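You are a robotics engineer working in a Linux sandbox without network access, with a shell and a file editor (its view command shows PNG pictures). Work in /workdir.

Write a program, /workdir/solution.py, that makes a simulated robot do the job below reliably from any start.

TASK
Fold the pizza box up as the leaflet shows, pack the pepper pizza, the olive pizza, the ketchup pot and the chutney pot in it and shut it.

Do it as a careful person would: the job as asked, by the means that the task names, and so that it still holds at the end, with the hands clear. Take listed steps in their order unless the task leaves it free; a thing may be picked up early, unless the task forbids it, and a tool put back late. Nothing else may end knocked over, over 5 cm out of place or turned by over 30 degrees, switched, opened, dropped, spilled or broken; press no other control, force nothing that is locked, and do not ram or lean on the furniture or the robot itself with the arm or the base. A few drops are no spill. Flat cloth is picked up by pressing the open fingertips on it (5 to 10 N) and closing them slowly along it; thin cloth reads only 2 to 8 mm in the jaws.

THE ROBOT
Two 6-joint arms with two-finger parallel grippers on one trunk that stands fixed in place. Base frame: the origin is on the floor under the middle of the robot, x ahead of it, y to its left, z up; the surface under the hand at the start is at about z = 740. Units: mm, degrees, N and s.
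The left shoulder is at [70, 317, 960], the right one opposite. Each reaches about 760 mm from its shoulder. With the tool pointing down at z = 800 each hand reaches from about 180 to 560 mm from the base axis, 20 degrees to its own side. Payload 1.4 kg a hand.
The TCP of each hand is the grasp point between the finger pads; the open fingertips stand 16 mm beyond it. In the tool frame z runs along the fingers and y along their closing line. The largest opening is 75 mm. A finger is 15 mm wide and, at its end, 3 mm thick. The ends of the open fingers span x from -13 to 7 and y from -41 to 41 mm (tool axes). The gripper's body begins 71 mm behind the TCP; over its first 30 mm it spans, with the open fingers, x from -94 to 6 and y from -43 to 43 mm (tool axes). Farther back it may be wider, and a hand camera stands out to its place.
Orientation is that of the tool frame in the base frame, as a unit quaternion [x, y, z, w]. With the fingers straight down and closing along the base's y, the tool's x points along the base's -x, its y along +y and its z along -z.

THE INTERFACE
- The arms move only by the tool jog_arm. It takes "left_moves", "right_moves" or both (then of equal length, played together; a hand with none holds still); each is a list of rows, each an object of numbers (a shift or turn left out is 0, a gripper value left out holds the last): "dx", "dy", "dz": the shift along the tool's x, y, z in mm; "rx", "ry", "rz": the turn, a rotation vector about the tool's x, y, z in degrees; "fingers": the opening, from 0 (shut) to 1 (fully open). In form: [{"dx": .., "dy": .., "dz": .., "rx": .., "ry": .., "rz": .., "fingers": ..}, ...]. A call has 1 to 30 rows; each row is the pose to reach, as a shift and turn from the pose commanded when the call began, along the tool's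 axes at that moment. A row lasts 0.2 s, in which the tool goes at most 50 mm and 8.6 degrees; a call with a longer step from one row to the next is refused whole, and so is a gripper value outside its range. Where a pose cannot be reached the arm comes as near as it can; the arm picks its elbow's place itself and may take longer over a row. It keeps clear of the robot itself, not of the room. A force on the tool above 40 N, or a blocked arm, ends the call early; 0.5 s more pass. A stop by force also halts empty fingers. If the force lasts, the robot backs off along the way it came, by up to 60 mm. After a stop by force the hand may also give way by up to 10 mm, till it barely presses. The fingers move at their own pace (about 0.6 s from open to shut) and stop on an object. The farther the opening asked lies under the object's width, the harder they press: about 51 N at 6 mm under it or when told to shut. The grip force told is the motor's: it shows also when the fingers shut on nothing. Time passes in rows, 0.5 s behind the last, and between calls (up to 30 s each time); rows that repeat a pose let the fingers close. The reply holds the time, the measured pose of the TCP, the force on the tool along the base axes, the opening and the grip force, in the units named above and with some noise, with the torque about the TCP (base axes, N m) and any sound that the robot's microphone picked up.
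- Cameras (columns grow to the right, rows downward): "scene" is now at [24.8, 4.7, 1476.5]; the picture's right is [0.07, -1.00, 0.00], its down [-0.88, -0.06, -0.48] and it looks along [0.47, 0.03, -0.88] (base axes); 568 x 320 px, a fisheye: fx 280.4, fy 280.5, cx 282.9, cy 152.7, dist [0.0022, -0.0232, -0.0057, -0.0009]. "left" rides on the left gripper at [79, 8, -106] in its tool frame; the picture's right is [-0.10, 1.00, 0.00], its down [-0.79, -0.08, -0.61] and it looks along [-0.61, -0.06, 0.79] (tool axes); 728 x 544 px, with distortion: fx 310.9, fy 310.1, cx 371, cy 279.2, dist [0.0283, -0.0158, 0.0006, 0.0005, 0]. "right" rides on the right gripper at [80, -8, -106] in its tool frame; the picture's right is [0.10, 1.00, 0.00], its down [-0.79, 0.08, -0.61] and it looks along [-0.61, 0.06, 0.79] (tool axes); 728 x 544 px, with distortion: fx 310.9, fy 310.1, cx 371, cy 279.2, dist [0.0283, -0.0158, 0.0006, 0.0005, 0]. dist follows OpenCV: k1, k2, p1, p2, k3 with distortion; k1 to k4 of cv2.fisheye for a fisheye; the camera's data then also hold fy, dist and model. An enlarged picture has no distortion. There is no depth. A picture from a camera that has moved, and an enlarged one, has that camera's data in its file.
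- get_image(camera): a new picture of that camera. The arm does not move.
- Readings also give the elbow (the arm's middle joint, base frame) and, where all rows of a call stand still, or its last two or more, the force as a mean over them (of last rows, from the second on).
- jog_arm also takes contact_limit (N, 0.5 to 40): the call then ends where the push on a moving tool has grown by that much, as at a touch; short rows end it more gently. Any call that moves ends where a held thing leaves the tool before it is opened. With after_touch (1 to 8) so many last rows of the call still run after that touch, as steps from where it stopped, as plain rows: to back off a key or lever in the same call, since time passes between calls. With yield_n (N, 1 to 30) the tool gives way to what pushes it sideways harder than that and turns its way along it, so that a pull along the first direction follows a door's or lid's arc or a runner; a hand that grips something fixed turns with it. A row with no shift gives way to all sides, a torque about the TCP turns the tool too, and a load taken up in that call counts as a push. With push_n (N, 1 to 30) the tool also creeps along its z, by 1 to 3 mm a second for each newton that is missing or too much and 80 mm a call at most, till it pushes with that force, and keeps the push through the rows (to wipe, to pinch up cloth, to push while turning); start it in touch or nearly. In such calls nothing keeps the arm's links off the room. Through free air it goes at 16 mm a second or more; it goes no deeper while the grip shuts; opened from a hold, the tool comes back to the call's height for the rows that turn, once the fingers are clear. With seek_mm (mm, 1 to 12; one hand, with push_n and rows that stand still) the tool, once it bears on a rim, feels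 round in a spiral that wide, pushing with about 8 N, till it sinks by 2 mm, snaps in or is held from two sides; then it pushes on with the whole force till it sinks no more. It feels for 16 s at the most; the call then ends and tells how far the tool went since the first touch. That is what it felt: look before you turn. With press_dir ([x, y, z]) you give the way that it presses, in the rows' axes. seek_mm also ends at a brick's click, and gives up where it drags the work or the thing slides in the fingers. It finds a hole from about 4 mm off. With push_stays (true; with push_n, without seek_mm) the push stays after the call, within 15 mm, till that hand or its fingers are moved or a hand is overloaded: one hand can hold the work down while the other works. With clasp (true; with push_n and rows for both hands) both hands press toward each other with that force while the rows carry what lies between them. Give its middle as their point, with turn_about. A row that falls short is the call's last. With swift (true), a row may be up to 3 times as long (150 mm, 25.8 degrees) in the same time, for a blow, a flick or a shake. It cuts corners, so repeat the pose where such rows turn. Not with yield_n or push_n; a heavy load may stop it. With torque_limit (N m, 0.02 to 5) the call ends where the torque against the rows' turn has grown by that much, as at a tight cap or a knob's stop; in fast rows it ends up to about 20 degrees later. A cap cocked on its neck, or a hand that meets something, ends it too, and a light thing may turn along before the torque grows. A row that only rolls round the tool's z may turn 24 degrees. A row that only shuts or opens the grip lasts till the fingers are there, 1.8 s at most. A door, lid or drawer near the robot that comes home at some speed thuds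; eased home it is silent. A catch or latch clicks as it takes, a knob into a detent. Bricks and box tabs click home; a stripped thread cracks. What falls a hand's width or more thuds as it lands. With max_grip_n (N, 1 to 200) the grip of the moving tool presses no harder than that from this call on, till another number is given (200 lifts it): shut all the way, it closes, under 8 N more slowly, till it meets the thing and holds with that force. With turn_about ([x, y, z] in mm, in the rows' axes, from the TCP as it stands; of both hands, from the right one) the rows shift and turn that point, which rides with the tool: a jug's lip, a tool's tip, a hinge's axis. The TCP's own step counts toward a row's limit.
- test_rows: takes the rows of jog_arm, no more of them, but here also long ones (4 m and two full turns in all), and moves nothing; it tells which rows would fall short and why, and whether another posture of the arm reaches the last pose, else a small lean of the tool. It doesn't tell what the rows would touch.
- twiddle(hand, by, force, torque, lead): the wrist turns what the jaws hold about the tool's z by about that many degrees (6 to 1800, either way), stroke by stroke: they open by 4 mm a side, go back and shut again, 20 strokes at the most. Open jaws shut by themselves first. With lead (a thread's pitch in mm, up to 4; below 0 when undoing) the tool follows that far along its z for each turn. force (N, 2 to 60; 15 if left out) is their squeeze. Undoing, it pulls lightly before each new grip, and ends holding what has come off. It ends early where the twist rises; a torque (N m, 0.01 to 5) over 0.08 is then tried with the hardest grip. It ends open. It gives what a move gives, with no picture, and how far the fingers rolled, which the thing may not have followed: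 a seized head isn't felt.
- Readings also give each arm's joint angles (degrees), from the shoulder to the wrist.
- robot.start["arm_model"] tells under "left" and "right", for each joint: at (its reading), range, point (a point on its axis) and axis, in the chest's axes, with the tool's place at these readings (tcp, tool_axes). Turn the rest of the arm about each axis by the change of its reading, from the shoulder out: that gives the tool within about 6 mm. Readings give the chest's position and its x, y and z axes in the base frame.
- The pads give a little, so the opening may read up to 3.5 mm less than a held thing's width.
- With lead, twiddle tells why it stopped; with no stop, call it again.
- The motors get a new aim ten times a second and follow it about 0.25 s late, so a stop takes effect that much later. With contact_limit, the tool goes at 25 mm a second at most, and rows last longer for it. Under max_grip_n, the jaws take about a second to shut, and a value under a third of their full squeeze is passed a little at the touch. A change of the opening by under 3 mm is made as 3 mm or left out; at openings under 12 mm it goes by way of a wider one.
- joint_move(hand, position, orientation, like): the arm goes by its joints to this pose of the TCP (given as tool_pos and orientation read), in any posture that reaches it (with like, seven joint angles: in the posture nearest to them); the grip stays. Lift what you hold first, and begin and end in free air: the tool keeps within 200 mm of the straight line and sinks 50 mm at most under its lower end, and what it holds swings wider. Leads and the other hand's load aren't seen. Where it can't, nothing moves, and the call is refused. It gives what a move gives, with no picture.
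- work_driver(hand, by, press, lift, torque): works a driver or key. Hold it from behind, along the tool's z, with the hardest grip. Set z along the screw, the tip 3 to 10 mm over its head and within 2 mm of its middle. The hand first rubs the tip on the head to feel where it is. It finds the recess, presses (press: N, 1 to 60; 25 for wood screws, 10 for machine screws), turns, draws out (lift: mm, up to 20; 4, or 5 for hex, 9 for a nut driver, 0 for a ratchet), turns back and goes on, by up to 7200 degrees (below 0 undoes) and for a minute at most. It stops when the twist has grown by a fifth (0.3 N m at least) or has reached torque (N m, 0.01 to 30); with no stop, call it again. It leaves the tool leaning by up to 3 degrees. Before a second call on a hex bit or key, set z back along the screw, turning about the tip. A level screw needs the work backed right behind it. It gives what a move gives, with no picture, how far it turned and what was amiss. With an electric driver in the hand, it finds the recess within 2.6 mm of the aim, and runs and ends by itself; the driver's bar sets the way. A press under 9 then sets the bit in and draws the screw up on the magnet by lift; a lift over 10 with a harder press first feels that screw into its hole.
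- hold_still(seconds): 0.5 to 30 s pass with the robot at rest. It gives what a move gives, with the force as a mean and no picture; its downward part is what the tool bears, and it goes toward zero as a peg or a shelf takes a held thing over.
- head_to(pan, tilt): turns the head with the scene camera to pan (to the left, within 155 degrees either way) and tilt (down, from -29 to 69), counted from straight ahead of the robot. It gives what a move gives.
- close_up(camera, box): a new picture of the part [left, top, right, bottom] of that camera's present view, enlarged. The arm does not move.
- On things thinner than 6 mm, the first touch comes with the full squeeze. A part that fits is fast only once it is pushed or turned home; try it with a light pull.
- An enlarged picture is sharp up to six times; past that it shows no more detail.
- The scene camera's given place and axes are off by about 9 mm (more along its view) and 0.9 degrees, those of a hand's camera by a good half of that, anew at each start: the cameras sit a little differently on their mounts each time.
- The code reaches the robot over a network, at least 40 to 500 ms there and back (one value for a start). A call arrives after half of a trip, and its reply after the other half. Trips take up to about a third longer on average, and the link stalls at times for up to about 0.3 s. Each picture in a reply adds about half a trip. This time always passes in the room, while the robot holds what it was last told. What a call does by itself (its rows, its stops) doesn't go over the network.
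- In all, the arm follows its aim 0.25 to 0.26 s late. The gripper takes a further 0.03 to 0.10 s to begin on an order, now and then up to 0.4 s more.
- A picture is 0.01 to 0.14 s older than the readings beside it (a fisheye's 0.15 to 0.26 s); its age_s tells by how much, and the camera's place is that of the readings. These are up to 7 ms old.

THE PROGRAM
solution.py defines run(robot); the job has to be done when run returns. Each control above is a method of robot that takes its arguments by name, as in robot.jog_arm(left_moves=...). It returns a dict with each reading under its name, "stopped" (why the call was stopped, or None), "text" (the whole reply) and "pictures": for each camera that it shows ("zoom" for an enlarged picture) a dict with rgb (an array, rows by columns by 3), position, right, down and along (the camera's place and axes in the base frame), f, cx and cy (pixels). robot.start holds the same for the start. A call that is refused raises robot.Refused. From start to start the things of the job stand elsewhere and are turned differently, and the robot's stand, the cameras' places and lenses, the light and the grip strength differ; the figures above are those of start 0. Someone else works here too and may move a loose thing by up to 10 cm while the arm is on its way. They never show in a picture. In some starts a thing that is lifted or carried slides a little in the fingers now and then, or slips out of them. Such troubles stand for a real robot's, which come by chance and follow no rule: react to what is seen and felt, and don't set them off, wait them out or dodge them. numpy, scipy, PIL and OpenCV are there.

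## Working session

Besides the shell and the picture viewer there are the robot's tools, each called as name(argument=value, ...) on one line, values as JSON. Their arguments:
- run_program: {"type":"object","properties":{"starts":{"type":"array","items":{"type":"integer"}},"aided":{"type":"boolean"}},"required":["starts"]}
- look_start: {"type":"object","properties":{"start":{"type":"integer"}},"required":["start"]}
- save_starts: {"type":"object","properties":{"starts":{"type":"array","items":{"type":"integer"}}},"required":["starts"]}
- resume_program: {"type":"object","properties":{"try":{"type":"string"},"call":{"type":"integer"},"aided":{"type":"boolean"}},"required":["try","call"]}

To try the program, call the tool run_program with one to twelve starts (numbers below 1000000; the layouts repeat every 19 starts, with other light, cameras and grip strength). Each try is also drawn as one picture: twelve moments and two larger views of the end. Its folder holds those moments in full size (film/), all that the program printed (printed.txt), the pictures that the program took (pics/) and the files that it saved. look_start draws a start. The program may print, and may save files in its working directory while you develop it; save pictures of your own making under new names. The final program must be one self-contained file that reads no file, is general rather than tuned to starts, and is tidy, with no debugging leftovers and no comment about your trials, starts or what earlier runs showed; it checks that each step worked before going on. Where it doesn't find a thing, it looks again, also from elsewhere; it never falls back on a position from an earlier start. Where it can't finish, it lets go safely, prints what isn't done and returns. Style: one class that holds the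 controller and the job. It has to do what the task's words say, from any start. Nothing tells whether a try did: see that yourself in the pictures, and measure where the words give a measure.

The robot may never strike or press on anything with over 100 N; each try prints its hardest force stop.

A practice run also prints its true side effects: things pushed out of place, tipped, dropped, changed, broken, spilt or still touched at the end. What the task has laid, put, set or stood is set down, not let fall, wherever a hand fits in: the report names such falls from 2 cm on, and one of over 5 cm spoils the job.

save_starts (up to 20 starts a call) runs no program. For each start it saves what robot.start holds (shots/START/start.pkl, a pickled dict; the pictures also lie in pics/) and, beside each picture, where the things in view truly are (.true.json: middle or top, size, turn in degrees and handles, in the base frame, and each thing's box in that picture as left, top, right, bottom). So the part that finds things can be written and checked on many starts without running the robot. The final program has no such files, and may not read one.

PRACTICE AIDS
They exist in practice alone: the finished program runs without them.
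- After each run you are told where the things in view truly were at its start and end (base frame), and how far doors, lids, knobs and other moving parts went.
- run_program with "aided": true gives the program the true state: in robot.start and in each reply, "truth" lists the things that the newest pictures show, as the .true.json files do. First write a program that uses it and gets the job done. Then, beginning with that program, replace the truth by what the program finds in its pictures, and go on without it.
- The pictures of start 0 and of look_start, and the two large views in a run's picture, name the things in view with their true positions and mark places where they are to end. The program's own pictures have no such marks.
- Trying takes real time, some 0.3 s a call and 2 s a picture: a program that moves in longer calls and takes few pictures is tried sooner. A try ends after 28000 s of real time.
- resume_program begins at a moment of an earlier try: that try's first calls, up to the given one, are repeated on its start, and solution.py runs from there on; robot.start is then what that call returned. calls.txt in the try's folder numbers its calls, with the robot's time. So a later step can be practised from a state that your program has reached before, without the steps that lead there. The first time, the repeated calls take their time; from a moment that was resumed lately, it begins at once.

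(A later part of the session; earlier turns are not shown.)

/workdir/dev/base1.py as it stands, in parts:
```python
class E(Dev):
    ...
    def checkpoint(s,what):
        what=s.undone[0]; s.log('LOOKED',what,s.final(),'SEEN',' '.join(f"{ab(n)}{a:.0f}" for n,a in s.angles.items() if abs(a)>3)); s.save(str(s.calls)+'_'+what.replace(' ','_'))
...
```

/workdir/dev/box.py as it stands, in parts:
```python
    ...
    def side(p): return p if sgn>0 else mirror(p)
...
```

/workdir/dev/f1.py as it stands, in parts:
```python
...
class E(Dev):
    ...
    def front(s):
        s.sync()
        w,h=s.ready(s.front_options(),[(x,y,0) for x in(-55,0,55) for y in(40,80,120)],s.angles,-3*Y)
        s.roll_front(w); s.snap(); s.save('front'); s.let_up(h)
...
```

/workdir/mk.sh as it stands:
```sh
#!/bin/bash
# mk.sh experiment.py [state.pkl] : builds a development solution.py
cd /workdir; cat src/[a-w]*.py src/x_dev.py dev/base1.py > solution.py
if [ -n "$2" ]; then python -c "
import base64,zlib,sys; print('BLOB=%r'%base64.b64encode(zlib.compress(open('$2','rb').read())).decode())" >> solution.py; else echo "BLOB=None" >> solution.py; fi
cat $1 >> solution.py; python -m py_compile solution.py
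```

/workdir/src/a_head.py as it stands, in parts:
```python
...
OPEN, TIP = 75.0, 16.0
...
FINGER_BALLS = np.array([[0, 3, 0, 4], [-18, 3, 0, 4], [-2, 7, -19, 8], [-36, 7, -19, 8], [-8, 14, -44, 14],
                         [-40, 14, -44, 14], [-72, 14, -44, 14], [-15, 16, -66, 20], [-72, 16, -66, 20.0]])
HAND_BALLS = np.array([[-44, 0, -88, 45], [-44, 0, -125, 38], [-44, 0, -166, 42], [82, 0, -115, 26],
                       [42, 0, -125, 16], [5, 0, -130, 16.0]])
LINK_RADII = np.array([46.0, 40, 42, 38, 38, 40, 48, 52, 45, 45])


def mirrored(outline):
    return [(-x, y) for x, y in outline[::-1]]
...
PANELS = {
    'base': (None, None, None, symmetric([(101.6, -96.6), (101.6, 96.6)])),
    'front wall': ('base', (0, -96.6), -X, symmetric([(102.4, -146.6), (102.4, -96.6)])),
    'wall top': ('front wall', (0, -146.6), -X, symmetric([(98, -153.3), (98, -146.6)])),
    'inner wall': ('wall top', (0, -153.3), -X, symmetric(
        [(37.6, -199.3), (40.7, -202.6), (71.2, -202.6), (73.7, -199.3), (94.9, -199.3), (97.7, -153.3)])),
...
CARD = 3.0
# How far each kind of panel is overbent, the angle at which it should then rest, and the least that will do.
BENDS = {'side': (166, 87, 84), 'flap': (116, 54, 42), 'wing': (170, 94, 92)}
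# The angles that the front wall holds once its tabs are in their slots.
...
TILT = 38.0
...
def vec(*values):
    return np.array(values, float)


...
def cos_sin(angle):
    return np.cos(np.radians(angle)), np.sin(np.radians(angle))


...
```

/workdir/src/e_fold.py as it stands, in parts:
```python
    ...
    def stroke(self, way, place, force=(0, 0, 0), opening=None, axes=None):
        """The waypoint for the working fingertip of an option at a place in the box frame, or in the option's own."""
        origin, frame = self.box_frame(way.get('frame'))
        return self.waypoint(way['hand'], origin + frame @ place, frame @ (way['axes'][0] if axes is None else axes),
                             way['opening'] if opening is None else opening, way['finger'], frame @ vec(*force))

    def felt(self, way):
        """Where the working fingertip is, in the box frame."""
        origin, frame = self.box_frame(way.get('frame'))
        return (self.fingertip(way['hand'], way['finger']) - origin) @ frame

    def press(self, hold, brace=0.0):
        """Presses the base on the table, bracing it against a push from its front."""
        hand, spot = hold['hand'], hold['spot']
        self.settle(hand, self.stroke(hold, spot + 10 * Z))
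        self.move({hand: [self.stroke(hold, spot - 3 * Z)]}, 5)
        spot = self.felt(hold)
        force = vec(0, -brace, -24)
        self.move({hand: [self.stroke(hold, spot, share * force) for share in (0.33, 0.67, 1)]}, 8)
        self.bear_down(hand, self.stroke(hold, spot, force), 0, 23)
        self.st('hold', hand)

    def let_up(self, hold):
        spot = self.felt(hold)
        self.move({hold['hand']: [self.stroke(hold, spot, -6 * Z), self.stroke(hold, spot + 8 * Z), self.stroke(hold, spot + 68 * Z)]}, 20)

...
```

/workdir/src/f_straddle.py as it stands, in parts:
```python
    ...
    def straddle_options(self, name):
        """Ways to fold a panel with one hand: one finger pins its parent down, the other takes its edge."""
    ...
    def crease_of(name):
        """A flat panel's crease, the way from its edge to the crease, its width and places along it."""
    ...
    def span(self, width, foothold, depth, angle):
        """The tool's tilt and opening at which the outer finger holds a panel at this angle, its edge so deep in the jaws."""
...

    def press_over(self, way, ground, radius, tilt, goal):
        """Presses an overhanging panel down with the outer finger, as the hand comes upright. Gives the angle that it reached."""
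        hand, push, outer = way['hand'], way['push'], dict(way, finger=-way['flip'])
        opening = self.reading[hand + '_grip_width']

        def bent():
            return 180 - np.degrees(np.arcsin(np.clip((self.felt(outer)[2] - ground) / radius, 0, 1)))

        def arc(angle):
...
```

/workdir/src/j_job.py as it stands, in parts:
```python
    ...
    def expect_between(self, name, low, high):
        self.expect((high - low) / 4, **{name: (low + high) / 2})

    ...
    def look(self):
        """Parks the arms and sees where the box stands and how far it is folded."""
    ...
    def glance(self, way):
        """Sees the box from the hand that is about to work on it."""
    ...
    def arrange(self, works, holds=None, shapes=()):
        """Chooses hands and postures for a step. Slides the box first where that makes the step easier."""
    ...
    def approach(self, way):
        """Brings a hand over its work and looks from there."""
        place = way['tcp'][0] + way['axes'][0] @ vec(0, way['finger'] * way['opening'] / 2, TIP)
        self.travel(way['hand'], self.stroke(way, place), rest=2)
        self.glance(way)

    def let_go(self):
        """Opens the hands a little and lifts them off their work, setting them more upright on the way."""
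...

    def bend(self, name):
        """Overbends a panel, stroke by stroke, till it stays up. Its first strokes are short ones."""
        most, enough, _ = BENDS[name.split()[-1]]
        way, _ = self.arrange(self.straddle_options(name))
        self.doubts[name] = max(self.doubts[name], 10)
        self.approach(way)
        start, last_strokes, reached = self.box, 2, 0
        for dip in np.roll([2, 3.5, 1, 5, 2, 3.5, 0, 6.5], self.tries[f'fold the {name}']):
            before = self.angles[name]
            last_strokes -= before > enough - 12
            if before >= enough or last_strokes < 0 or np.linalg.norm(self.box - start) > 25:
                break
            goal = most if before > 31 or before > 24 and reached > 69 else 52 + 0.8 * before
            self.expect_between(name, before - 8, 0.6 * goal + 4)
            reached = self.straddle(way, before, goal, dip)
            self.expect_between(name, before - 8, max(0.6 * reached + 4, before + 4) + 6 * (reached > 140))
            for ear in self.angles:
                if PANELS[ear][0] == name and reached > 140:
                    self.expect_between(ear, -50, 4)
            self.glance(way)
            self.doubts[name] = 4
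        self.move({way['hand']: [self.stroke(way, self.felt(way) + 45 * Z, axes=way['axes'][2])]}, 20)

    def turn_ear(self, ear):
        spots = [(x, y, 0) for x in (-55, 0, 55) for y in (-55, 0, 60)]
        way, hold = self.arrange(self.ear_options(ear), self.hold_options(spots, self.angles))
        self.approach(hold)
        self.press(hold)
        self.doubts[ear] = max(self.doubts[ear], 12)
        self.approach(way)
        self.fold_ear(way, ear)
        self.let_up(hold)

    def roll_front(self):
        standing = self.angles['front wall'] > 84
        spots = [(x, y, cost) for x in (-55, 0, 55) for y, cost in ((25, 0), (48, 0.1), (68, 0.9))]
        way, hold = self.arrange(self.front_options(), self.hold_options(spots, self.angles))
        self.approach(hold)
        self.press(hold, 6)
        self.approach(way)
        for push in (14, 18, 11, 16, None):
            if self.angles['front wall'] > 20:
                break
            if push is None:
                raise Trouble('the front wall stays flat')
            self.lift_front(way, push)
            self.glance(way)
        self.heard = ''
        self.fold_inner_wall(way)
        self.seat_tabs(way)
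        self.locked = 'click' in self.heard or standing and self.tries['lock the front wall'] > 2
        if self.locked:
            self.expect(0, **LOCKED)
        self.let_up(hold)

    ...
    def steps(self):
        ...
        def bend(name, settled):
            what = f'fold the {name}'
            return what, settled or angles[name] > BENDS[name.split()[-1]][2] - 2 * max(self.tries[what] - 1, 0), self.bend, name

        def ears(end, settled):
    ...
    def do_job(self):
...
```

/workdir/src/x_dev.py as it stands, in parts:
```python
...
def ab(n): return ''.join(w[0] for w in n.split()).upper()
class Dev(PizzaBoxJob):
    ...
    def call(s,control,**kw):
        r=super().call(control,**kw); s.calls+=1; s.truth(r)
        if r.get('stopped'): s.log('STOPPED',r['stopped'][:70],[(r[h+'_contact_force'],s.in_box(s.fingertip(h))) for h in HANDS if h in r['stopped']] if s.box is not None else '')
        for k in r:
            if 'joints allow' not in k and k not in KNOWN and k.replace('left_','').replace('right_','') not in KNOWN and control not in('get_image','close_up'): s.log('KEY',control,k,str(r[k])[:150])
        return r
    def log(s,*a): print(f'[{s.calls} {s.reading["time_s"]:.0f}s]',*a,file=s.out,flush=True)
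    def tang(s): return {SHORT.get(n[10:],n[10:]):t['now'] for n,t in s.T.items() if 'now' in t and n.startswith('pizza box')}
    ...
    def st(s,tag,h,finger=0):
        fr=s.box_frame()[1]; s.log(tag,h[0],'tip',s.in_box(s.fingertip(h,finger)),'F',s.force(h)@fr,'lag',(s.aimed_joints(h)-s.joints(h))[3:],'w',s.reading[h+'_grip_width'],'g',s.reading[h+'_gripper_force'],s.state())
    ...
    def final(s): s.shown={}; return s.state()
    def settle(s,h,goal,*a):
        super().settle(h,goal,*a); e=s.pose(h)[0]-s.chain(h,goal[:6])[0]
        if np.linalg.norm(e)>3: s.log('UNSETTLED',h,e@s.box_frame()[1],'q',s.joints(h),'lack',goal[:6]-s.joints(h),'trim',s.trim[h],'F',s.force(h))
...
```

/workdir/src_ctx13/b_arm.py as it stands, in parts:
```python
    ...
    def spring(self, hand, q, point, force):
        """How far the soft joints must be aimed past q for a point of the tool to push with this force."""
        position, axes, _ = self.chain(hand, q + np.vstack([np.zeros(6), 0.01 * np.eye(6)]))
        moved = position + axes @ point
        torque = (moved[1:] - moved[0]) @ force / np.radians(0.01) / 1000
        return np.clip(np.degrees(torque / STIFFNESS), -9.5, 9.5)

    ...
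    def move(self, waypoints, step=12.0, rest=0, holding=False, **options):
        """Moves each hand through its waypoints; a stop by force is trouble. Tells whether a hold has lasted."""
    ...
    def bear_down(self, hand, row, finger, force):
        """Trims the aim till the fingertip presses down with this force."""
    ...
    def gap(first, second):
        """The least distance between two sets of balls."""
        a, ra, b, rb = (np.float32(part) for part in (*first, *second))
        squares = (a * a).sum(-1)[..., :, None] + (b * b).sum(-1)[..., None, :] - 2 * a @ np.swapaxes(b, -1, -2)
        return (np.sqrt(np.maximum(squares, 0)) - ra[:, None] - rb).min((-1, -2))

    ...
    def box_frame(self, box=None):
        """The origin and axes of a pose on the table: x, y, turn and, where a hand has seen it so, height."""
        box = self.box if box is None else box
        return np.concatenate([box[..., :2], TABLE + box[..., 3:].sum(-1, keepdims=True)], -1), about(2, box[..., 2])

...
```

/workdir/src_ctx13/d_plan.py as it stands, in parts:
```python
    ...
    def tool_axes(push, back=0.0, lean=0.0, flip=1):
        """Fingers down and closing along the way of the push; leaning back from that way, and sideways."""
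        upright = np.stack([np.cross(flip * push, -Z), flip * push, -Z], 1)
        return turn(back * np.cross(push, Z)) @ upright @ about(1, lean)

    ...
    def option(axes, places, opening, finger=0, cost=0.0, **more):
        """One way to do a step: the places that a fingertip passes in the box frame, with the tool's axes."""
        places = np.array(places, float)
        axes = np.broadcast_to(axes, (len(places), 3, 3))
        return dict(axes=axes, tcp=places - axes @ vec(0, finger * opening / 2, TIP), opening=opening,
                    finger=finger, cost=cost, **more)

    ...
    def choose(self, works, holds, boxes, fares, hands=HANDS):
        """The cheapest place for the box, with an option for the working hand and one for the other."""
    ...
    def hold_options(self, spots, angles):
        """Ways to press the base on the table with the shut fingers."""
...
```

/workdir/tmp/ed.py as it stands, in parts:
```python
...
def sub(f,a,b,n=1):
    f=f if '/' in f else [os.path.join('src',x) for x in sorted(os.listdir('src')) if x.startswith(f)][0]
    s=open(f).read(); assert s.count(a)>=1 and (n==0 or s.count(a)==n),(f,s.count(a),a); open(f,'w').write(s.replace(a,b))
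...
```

```bash
cd /workdir; cp -r src src_ctx14; cat tmp/ed.py
cat > tmp/p15a.py <<'E'
from ed import *
sub('a_','''LINK_RADII = np.array([46.0, 40, 42, 38, 38, 40, 48, 52, 45, 45])
''','''LINK_RADII = np.array([46.0, 40, 42, 38, 38, 40, 48, 52, 45, 45])
# The further room that each ball needs between the two arms.
ARM_MARGINS = np.r_[np.zeros(2 * len(FINGER_BALLS) + len(HAND_BALLS)), 0, 0, 10, 10, 10, 10, 20, 25, 28, 28]
''')
sub('b_','''        """The least distance between two sets of balls."""
        a, ra, b, rb = (np.float32(part) for part in (*first, *second))''','''        """The least room between the balls of the two arms."""
        a, ra, b, rb = (np.float32(part) for part in (first[0], first[1] + ARM_MARGINS, second[0], second[1] + ARM_MARGINS))''')
sub('e_','''    def press(self, hold, brace=0.0):
        """Presses the base on the table, bracing it against a push from its front."""''','''    def press(self, hold, push=(0, 0, 0)):
        """Presses the base on the table, bracing it against a push."""''')
sub('e_','force = vec(0, -brace, -24)','force = -24 * Z - push')
sub('j_','self.press(hold, 6)','self.press(hold, 6 * Y)')
sub('f_','''    def press_over(self''','''    def swing_place(self, way, angle, out=0.0):
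        """Where the fingertip that swings a side is at this angle: under its edge at first, later on its outer face."""
        def along(angle):
            c, s = cos_sin(angle)
            return s * Z - c * way['push']

        place = way['hinge'] + 50 * along(angle) - 11 * along(max(angle, 90 - way['back'])) + CARD / 2 * along(angle - 90) - out * way['push']
        return np.r_[place[:2], max(place[2], 2) + 6 * abs(cos_sin(way['lean'])[1])]

    def swing_options(self, name):
        """Ways to swing a side that has begun to rise far over the base, with one finger."""
        hinge, push, _, _ = self.crease_of(name)
        start, options = self.angles[name], []
        for shift, back, lean, flip in itertools.product((-50, 0, 50), (32, 18), range(-26, 27, 13), (1, -1)):
            way = dict(hinge=hinge + shift * np.cross(push, Z), push=push, back=back, lean=lean, flip=flip)
            first = self.swing_place(way, start, 14)
            places = [first + 60 * Z, first, self.swing_place(way, 90), self.swing_place(way, 160)]
            options.append(self.option(self.tool_axes(push, back, lean, flip), places, 40, -flip, (lean / 30) ** 2 + (32 - back) / 14, **way))
        return options

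    def swing_side(self, way, start, goal):
        """Swings a side from this angle over to the goal and holds it there. From 135 degrees on its ears are levered
        against the walls, which takes three times the force."""
        hand, push = way['hand'], way['push']

        def pose(angle, force=0.0, radial=0.0):
            (c, s), (ahead, up) = cos_sin(angle), cos_sin(angle + np.interp(angle, [90, 135, 160], [0, 15, 4]))[::-1]
            return self.stroke(way, self.swing_place(way, angle), force * (ahead * push + up * Z) + radial * (c * push - s * Z))

        self.settle(hand, self.stroke(way, self.swing_place(way, start, 14) + 4 * Z))
        self.move({hand: [self.stroke(way, self.swing_place(way, start, 8))]}, 5)
        radial = np.interp(start, [10, 60], [8, 0])
        stages = [(start, 0, 0), (start, 1, radial), (start + 14, 6, radial), (max(start + 20, 70), 6, 0), (130, 6, 0), (140, 19, 0), (goal, 20, 0)]
        for first, last in zip(stages, stages[1:]):
            self.move({hand: [pose(*stage) for stage in np.linspace(first, last, 5 + int(last[0] - first[0]) // 8)[1:]]}, 6, max_grip_n=200)
            self.st(f'swing {last[0]:.0f}', hand, way['finger'])
        for force in (24, 28):
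            if self.felt(way)[2] < self.swing_place(way, goal)[2] + 2 or self.force(hand)[2] > 27:
                break
            self.move({hand: [pose(goal, force)]}, rest=2)
            self.st(f'swing more {force}', hand, way['finger'])
        self.call('hold_still', seconds=10)
        self.st(f'dwell z{self.swing_place(way, goal)[2]:.0f}', hand, way['finger'])
        self.move({hand: [pose(angle, force) for angle, force in ((140, 8), (125, 2), (110, 0), (95, 0), (80, 0))]
                   + [self.stroke(way, self.swing_place(way, 80) + 45 * Z)]}, 10, rest=2)
        self.st('rest', hand, way['finger'])

    def press_over(self''')
sub('j_','''    def turn_ear(self, ear):''','''    def fold_side(self, name):
        """Starts a side with one hand. Then one hand holds the base down and the other overbends the side."""
        if self.angles[name] < 12:
            return self.bend(name, 14)
        push = self.crease_of(name)[1]
        spots = [(x * push[0], y, cost) for x, cost in ((-15, 0), (15, 0), (40, 0.5)) for y in (-62, 0, 62)]
        way, hold = self.arrange(self.swing_options(name), self.hold_options(spots, self.angles))
        self.doubts[name] = max(self.doubts[name], 10)
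        self.approach(hold)
        self.press(hold, 4 * push)
        self.approach(way)
        start = self.angles[name]
        self.expect_between(name, start - 8, 102)
        for ear in self.angles:
            if PANELS[ear][0] == name:
                self.expect_between(ear, -55, 4)
        self.swing_side(way, start, BENDS['side'][0])
        self.glance(way)
        self.doubts[name] = 4
        self.let_up(hold)

    def turn_ear(self, ear):''')
sub('j_','''    def bend(self, name):
        """Overbends a panel, stroke by stroke, till it stays up. Its first strokes are short ones."""
        most, enough, _ = BENDS[name.split()[-1]]
''','''    def bend(self, name, enough=None):
        """Overbends a panel, stroke by stroke, till it stays up. Its first strokes are short ones."""
        most, enough = BENDS[name.split()[-1]][0], enough or BENDS[name.split()[-1]][1]
''')
sub('j_','last_strokes -= before > enough - 12','last_strokes -= before > max(enough - 12, 30)')
sub('j_','self.bend, name\n','self.fold_side if name.endswith(\'side\') else self.bend, name\n')
sub('a_',"'side': (166, 87, 84)","'side': (156, 90, 87)")
E
cd tmp; python p15a.py; cd ..; diff src_ctx13/f_straddle.py src_ctx14/f_straddle.py | head -70
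```

```text
import os; os.chdir('/workdir')
def sub(f,a,b,n=1):
    f=f if '/' in f else [os.path.join('src',x) for x in sorted(os.listdir('src')) if x.startswith(f)][0]
    s=open(f).read(); assert s.count(a)>=1 and (n==0 or s.count(a)==n),(f,s.count(a),a); open(f,'w').write(s.replace(a,b))
def between(f,a,b,new):
    f=f if '/' in f else [os.path.join('src',x) for x in sorted(os.listdir('src')) if x.startswith(f)][0]
    s=open(f).read(); i=s.index(a); j=s.index(b,i+1) if b else len(s); open(f,'w').write(s[:i]+new+s[j:])
38,39c38,40
<     def straddle(self, way, angle, goal):
<         """One stroke that bends a panel on from this angle. Gives the angle at which it should come to rest."""
---
>     def straddle(self, way, angle, goal, dip):
>         """One stroke that bends a panel on from this angle; at a flat one the outer finger dips by some degrees.
>         Gives the angle that it should have reached."""
57c58
<         lift = -3 if angle < 6 else 0
---
>         dip *= angle < 6
62,63c63,64
<         self.move({hand: [pose(foot, tilt, OPEN, press, lift, OPEN) for press in (10, 24)]}, 6)
<         self.bear_down(hand, pose(foot, tilt, OPEN, 24, lift, OPEN), flip, 22)
---
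>         self.move({hand: [pose(foot, tilt - dip, OPEN, press, 0, OPEN) for press in (10, 22)]}, 6)
>         self.bear_down(hand, pose(foot, tilt - dip, OPEN, 22, 0, OPEN), flip, 22)
65,66c66,67
<         self.move({hand: [pose(foot, tilt, opening, 26, lift, opening - 8)]}, 6, rest=3, max_grip_n=squeeze)
<         self.st(f'squeeze{squeeze:.0f} a{angle:.0f} d{foothold:.0f} h{depth:.0f} t{tilt:.0f} w{opening:.0f}', hand, flip)
---
>         self.move({hand: [pose(foot, tilt - dip, opening, 24, 0, opening - 8)]}, 6, rest=3, max_grip_n=squeeze)
>         self.st(f'squeeze{squeeze:.0f} a{angle:.0f} dip{dip:.0f} d{foothold:.0f} h{depth:.0f} t{tilt:.0f} w{opening:.0f}', hand, flip)
69c70
<         limit = min(goal, 134 if angle > 31 else 52 + 0.8 * angle)
---
>         limit = min(goal, 154 if foothold > 35 and angle > 45 else 140)
77c78
<                 rows.append(pose(foot, tilt, opening, 26, 3 * (1 - steep), opening - 8 + 6.5 * steep))
---
>                 rows.append(pose(foot, tilt - dip * max(0.6 - reached / 60, 0), opening, 24, 3 * (1 - steep), opening - 8 + 6.5 * steep))
87c88,89
<         if held and goal > reached > 130 and foothold > 0.72 * width:
---
>         radius = np.linalg.norm((foothold, 0) - self.reading[hand + '_grip_width'] * vec(*cos_sin(tilt)))
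>         if limit > 140 and reached > 135 and foothold > 1.42 * self.reading[hand + '_grip_width']:
89c91
<             return 0.67 * self.press_over(way, np.r_[(foot - (foot - way['hinge']) @ push * push)], tilt, goal) - 8
---
>             return self.press_over(way, foot[2], radius, tilt, goal)
98c100
<         return max(0.58 * (reached - 13), angle)
---
>         return reached
100c102
<     def press_over(self, way, crease, tilt, goal):
---
>     def press_over(self, way, ground, radius, tilt, goal):
102a105
>         opening = self.reading[hand + '_grip_width']
105,106c108
<             offset = self.felt(outer) - crease
<             return np.degrees(np.arctan2(offset[2], -offset @ push)), np.hypot(offset @ push, offset[2])
---
>             return 180 - np.degrees(np.arcsin(np.clip((self.felt(outer)[2] - ground) / radius, 0, 1)))
108c110
<         def pose(angle, tilt, force):
---
>         def arc(angle):
110,111c112
<             return self.stroke(outer, crease + radius * (s * Z - c * push), 8 * push * min(force / 15, 1) - force * Z, self.opening[hand],
<                                self.tool_axes(push, -tilt, way['lean'], way['flip']))
---
>             return radius * (s * Z - c * push)
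113,114c114,119
<         start, radius = bent()
<         stages = [(start, tilt, 19), (start + 4, 22, 19), (start + 10, 4, 19), (goal, -6, 16), (goal, -6, 21), (goal, -6, 26), (goal, -6, 31)]
---
>         def pose(angle, tilt, force):
>             return self.stroke(outer, crease + arc(angle), force * (0.22 * push - Z), opening, self.tool_axes(push, -tilt, way['lean'], way['flip']))
```

```bash
cd /workdir; cat > dev/c1.py <<'E'
VAR={'A':dict(d2=0,s=20),'B':dict(d2=-1,s=17),'C':dict(d1=1.5,d2=0,s=17),'D':dict(d1=1,d2=-.3,s=17,probe=1),'E':dict(d2=.7,s=14)}
class C(E):
    SNAP=False
    def dz(s,way): return s.felt(dict(way,finger=-way['flip']))[2]-s.felt(way)[2]
    def catch(s, way, angle, goal, name, v):
        self=s; P=VAR[v]
        hand, flip, push, width = way['hand'], way['flip'], way['push'], way['width']
        frame = self.box_frame(way['frame'])[1]
        c, sn = cos_sin(angle)
        for foothold in np.arange(width + 7, 0, -0.5):
            depth = min(width * sn, max(width - foothold * cos_sin(TILT)[1], 12))
            if self.span(width, foothold, depth, angle)[1] < OPEN - 6: break
        foot = way['hinge'] + foothold * push + (CARD / 2 + 6 * abs(cos_sin(way['lean'])[1])) * Z
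        def pose(place, tilt, opening, press, lift, asked):
            axes = self.tool_axes(push, -tilt, way['lean'], flip)
            row = self.stroke(way, place, -press * Z, opening, axes)
            q = self.stroke(way, place, opening=opening, axes=axes)[:6]
            row[:6] += self.spring(hand, q, vec(0, -flip * opening / 2, TIP), frame @ axes @ (-lift * Z))
            return np.r_[row[:6], asked]
        out=[]; T0=s.tang().get(name,0)
        def rec(t): out.append(f"{t}:dz{s.dz(way):.1f},d{(s.felt(way)-way['hinge'])@push:.0f},w{s.reading[hand+'_grip_width']:.0f},g{s.reading[hand+'_gripper_force']:.0f},f{s.force(hand)[2]:.0f},a{s.tang().get(name,0):.0f}")
        tilt, opening = self.span(width, foothold, depth, angle)
        self.settle(hand, pose(foot + 8 * Z, tilt, OPEN, 0, 0, OPEN))
        self.move({hand: [pose(foot - 3 * Z, tilt, OPEN, 0, 0, OPEN)]}, 4)
        foot = self.felt(way); trim = self.trim[hand]; skew=0; rec('touch')
        d1=P.get('d1',P['d2'])
        if P.get('probe'):
            self.move({hand: [pose(foot, tilt - 3.5, OPEN, press, 0, OPEN) for press in (10, 18)]}, 6,rest=1); rec('probe')
            skew=np.clip(-(s.dz(way)+3)/1.31,-3,3)
        self.move({hand: [pose(foot, tilt - d1-skew, OPEN, press, 0, OPEN) for press in (10, 22)[P.get('probe',0):]]}, 6)
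        self.bear_down(hand, pose(foot, tilt - d1-skew, OPEN, 22, 0, OPEN), flip, 22); rec('press')
        if 'd1' in P:
            self.move({hand: [pose(foot, tilt - d1-skew, opening, 22, 0, opening - 10)]}, 6, rest=4, max_grip_n=9); rec('soft')
        squeeze=P['s']; dip=P['d2']+skew
        self.move({hand: [pose(foot, tilt - dip, opening, 24, 0, opening - 10)]}, 6, rest=3, max_grip_n=squeeze); rec('sq')
        slack = self.reading[hand + '_grip_width'] - opening
        reached, steep, held = angle, 0.0, True; top=0
        while reached < goal and held:
            rows = []
            for _ in range(4 if reached < 8 else 3):
                reached = min(reached + 4 + reached / 30, goal)
                tilt, opening = self.span(width, foothold, depth, reached)
                steep = np.clip((reached - tilt - 25) / 25, 0, 1)
                opening += slack * (1 - steep)
                rows.append(pose(foot, tilt - dip * max(0.6 - reached / 60, 0), opening, 24, 3 * (1 - steep), opening - 8 + 6.5 * steep))
                if reached == goal: break
            held = self.move({hand: rows}, 6, holding=steep < 0.9, max_grip_n=(squeeze if reached < 25 else 12) + 5 * steep); rec(f'{reached:.0f}'); top=max(top,s.tang().get(name,0))
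            held &= self.reading[hand + '_grip_width'] < opening + 4.5 and (depth > 10 or self.reading[hand + '_gripper_force'] > 1.5)
            lacking = np.clip(self.force(hand)[2], 20, 26) - self.force(hand)[2]
            self.trim[hand] = self.trim[hand] + self.spring(hand, rows[-1][:6], TIP * Z, -np.clip(lacking, -6, 6) * Z) * [1, 1, 1, 0, 0, 0]
        foot, opening, tilt = np.r_[self.felt(way)[:2], foot[2]], self.reading[hand + '_grip_width'], max(tilt, 25 * steep)
        if held or depth > 10:
            stages = (min(opening + 8, OPEN), 20), ((opening + OPEN) / 2, 15), (OPEN, 10)
            self.move({hand: [pose(foot, tilt, wider, press, 0, wider) for wider, press in stages]}, 8, max_grip_n=200)
            opening = OPEN
        self.trim[hand] = trim
        self.move({hand: [pose(foot + height * Z, tilt, wider, 0, 0, wider) for height, wider in ((8, opening), (25, OPEN))]}, 14, rest=2, max_grip_n=200)
        s.log('CATCH',v,ab(name),hand[0],way['lean'],f"from {T0:.0f} seen {angle:.0f} top {top:.0f} rest {s.tang().get(name,0):.0f} skew {skew:.1f} |",' '.join(out))
    def work(s):
        rng=np.random.default_rng(int(s.box[0]*100)%1000)
        for name in ('left side','right side','flap','left wing','right wing'):
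            try:
                s.undone=[name]; s.look()
                if name in('flap','left wing','right wing') and s.choose(s.straddle_options(name),None,s.box[None],np.zeros(1))[0]>2.4: continue
                way,_=s.arrange(s.straddle_options(name)); s.doubts[name]=10; s.approach(way)
                for k in range(5):
                    s.expect_between(name,-5,25)
                    t=s.tang().get(name,0)
                    s.catch(way,max(t,0),52,name,rng.choice(list(VAR))); s.glance(way)
                    if s.tang().get(name,0)>9: break
                s.doubts[name]=4
                s.move({way['hand']: [s.stroke(way, s.felt(way) + 45 * Z, axes=way['axes'][2])]}, 20)
            except Trouble: s.let_go()
        for name in ('left side','right side')*2:
            try:
                s.undone=[name]; s.look(); s.checkpoint(name)
                if s.angles[name]<87: s.fold_side(name)
            except Trouble: s.let_go()
        s.look(); s.checkpoint('end')
def run(robot):
    s=C(robot); s.do_job(); s.log('END',s.final())
E
./mk.sh dev/c1.py
```

```text
(no output)
```

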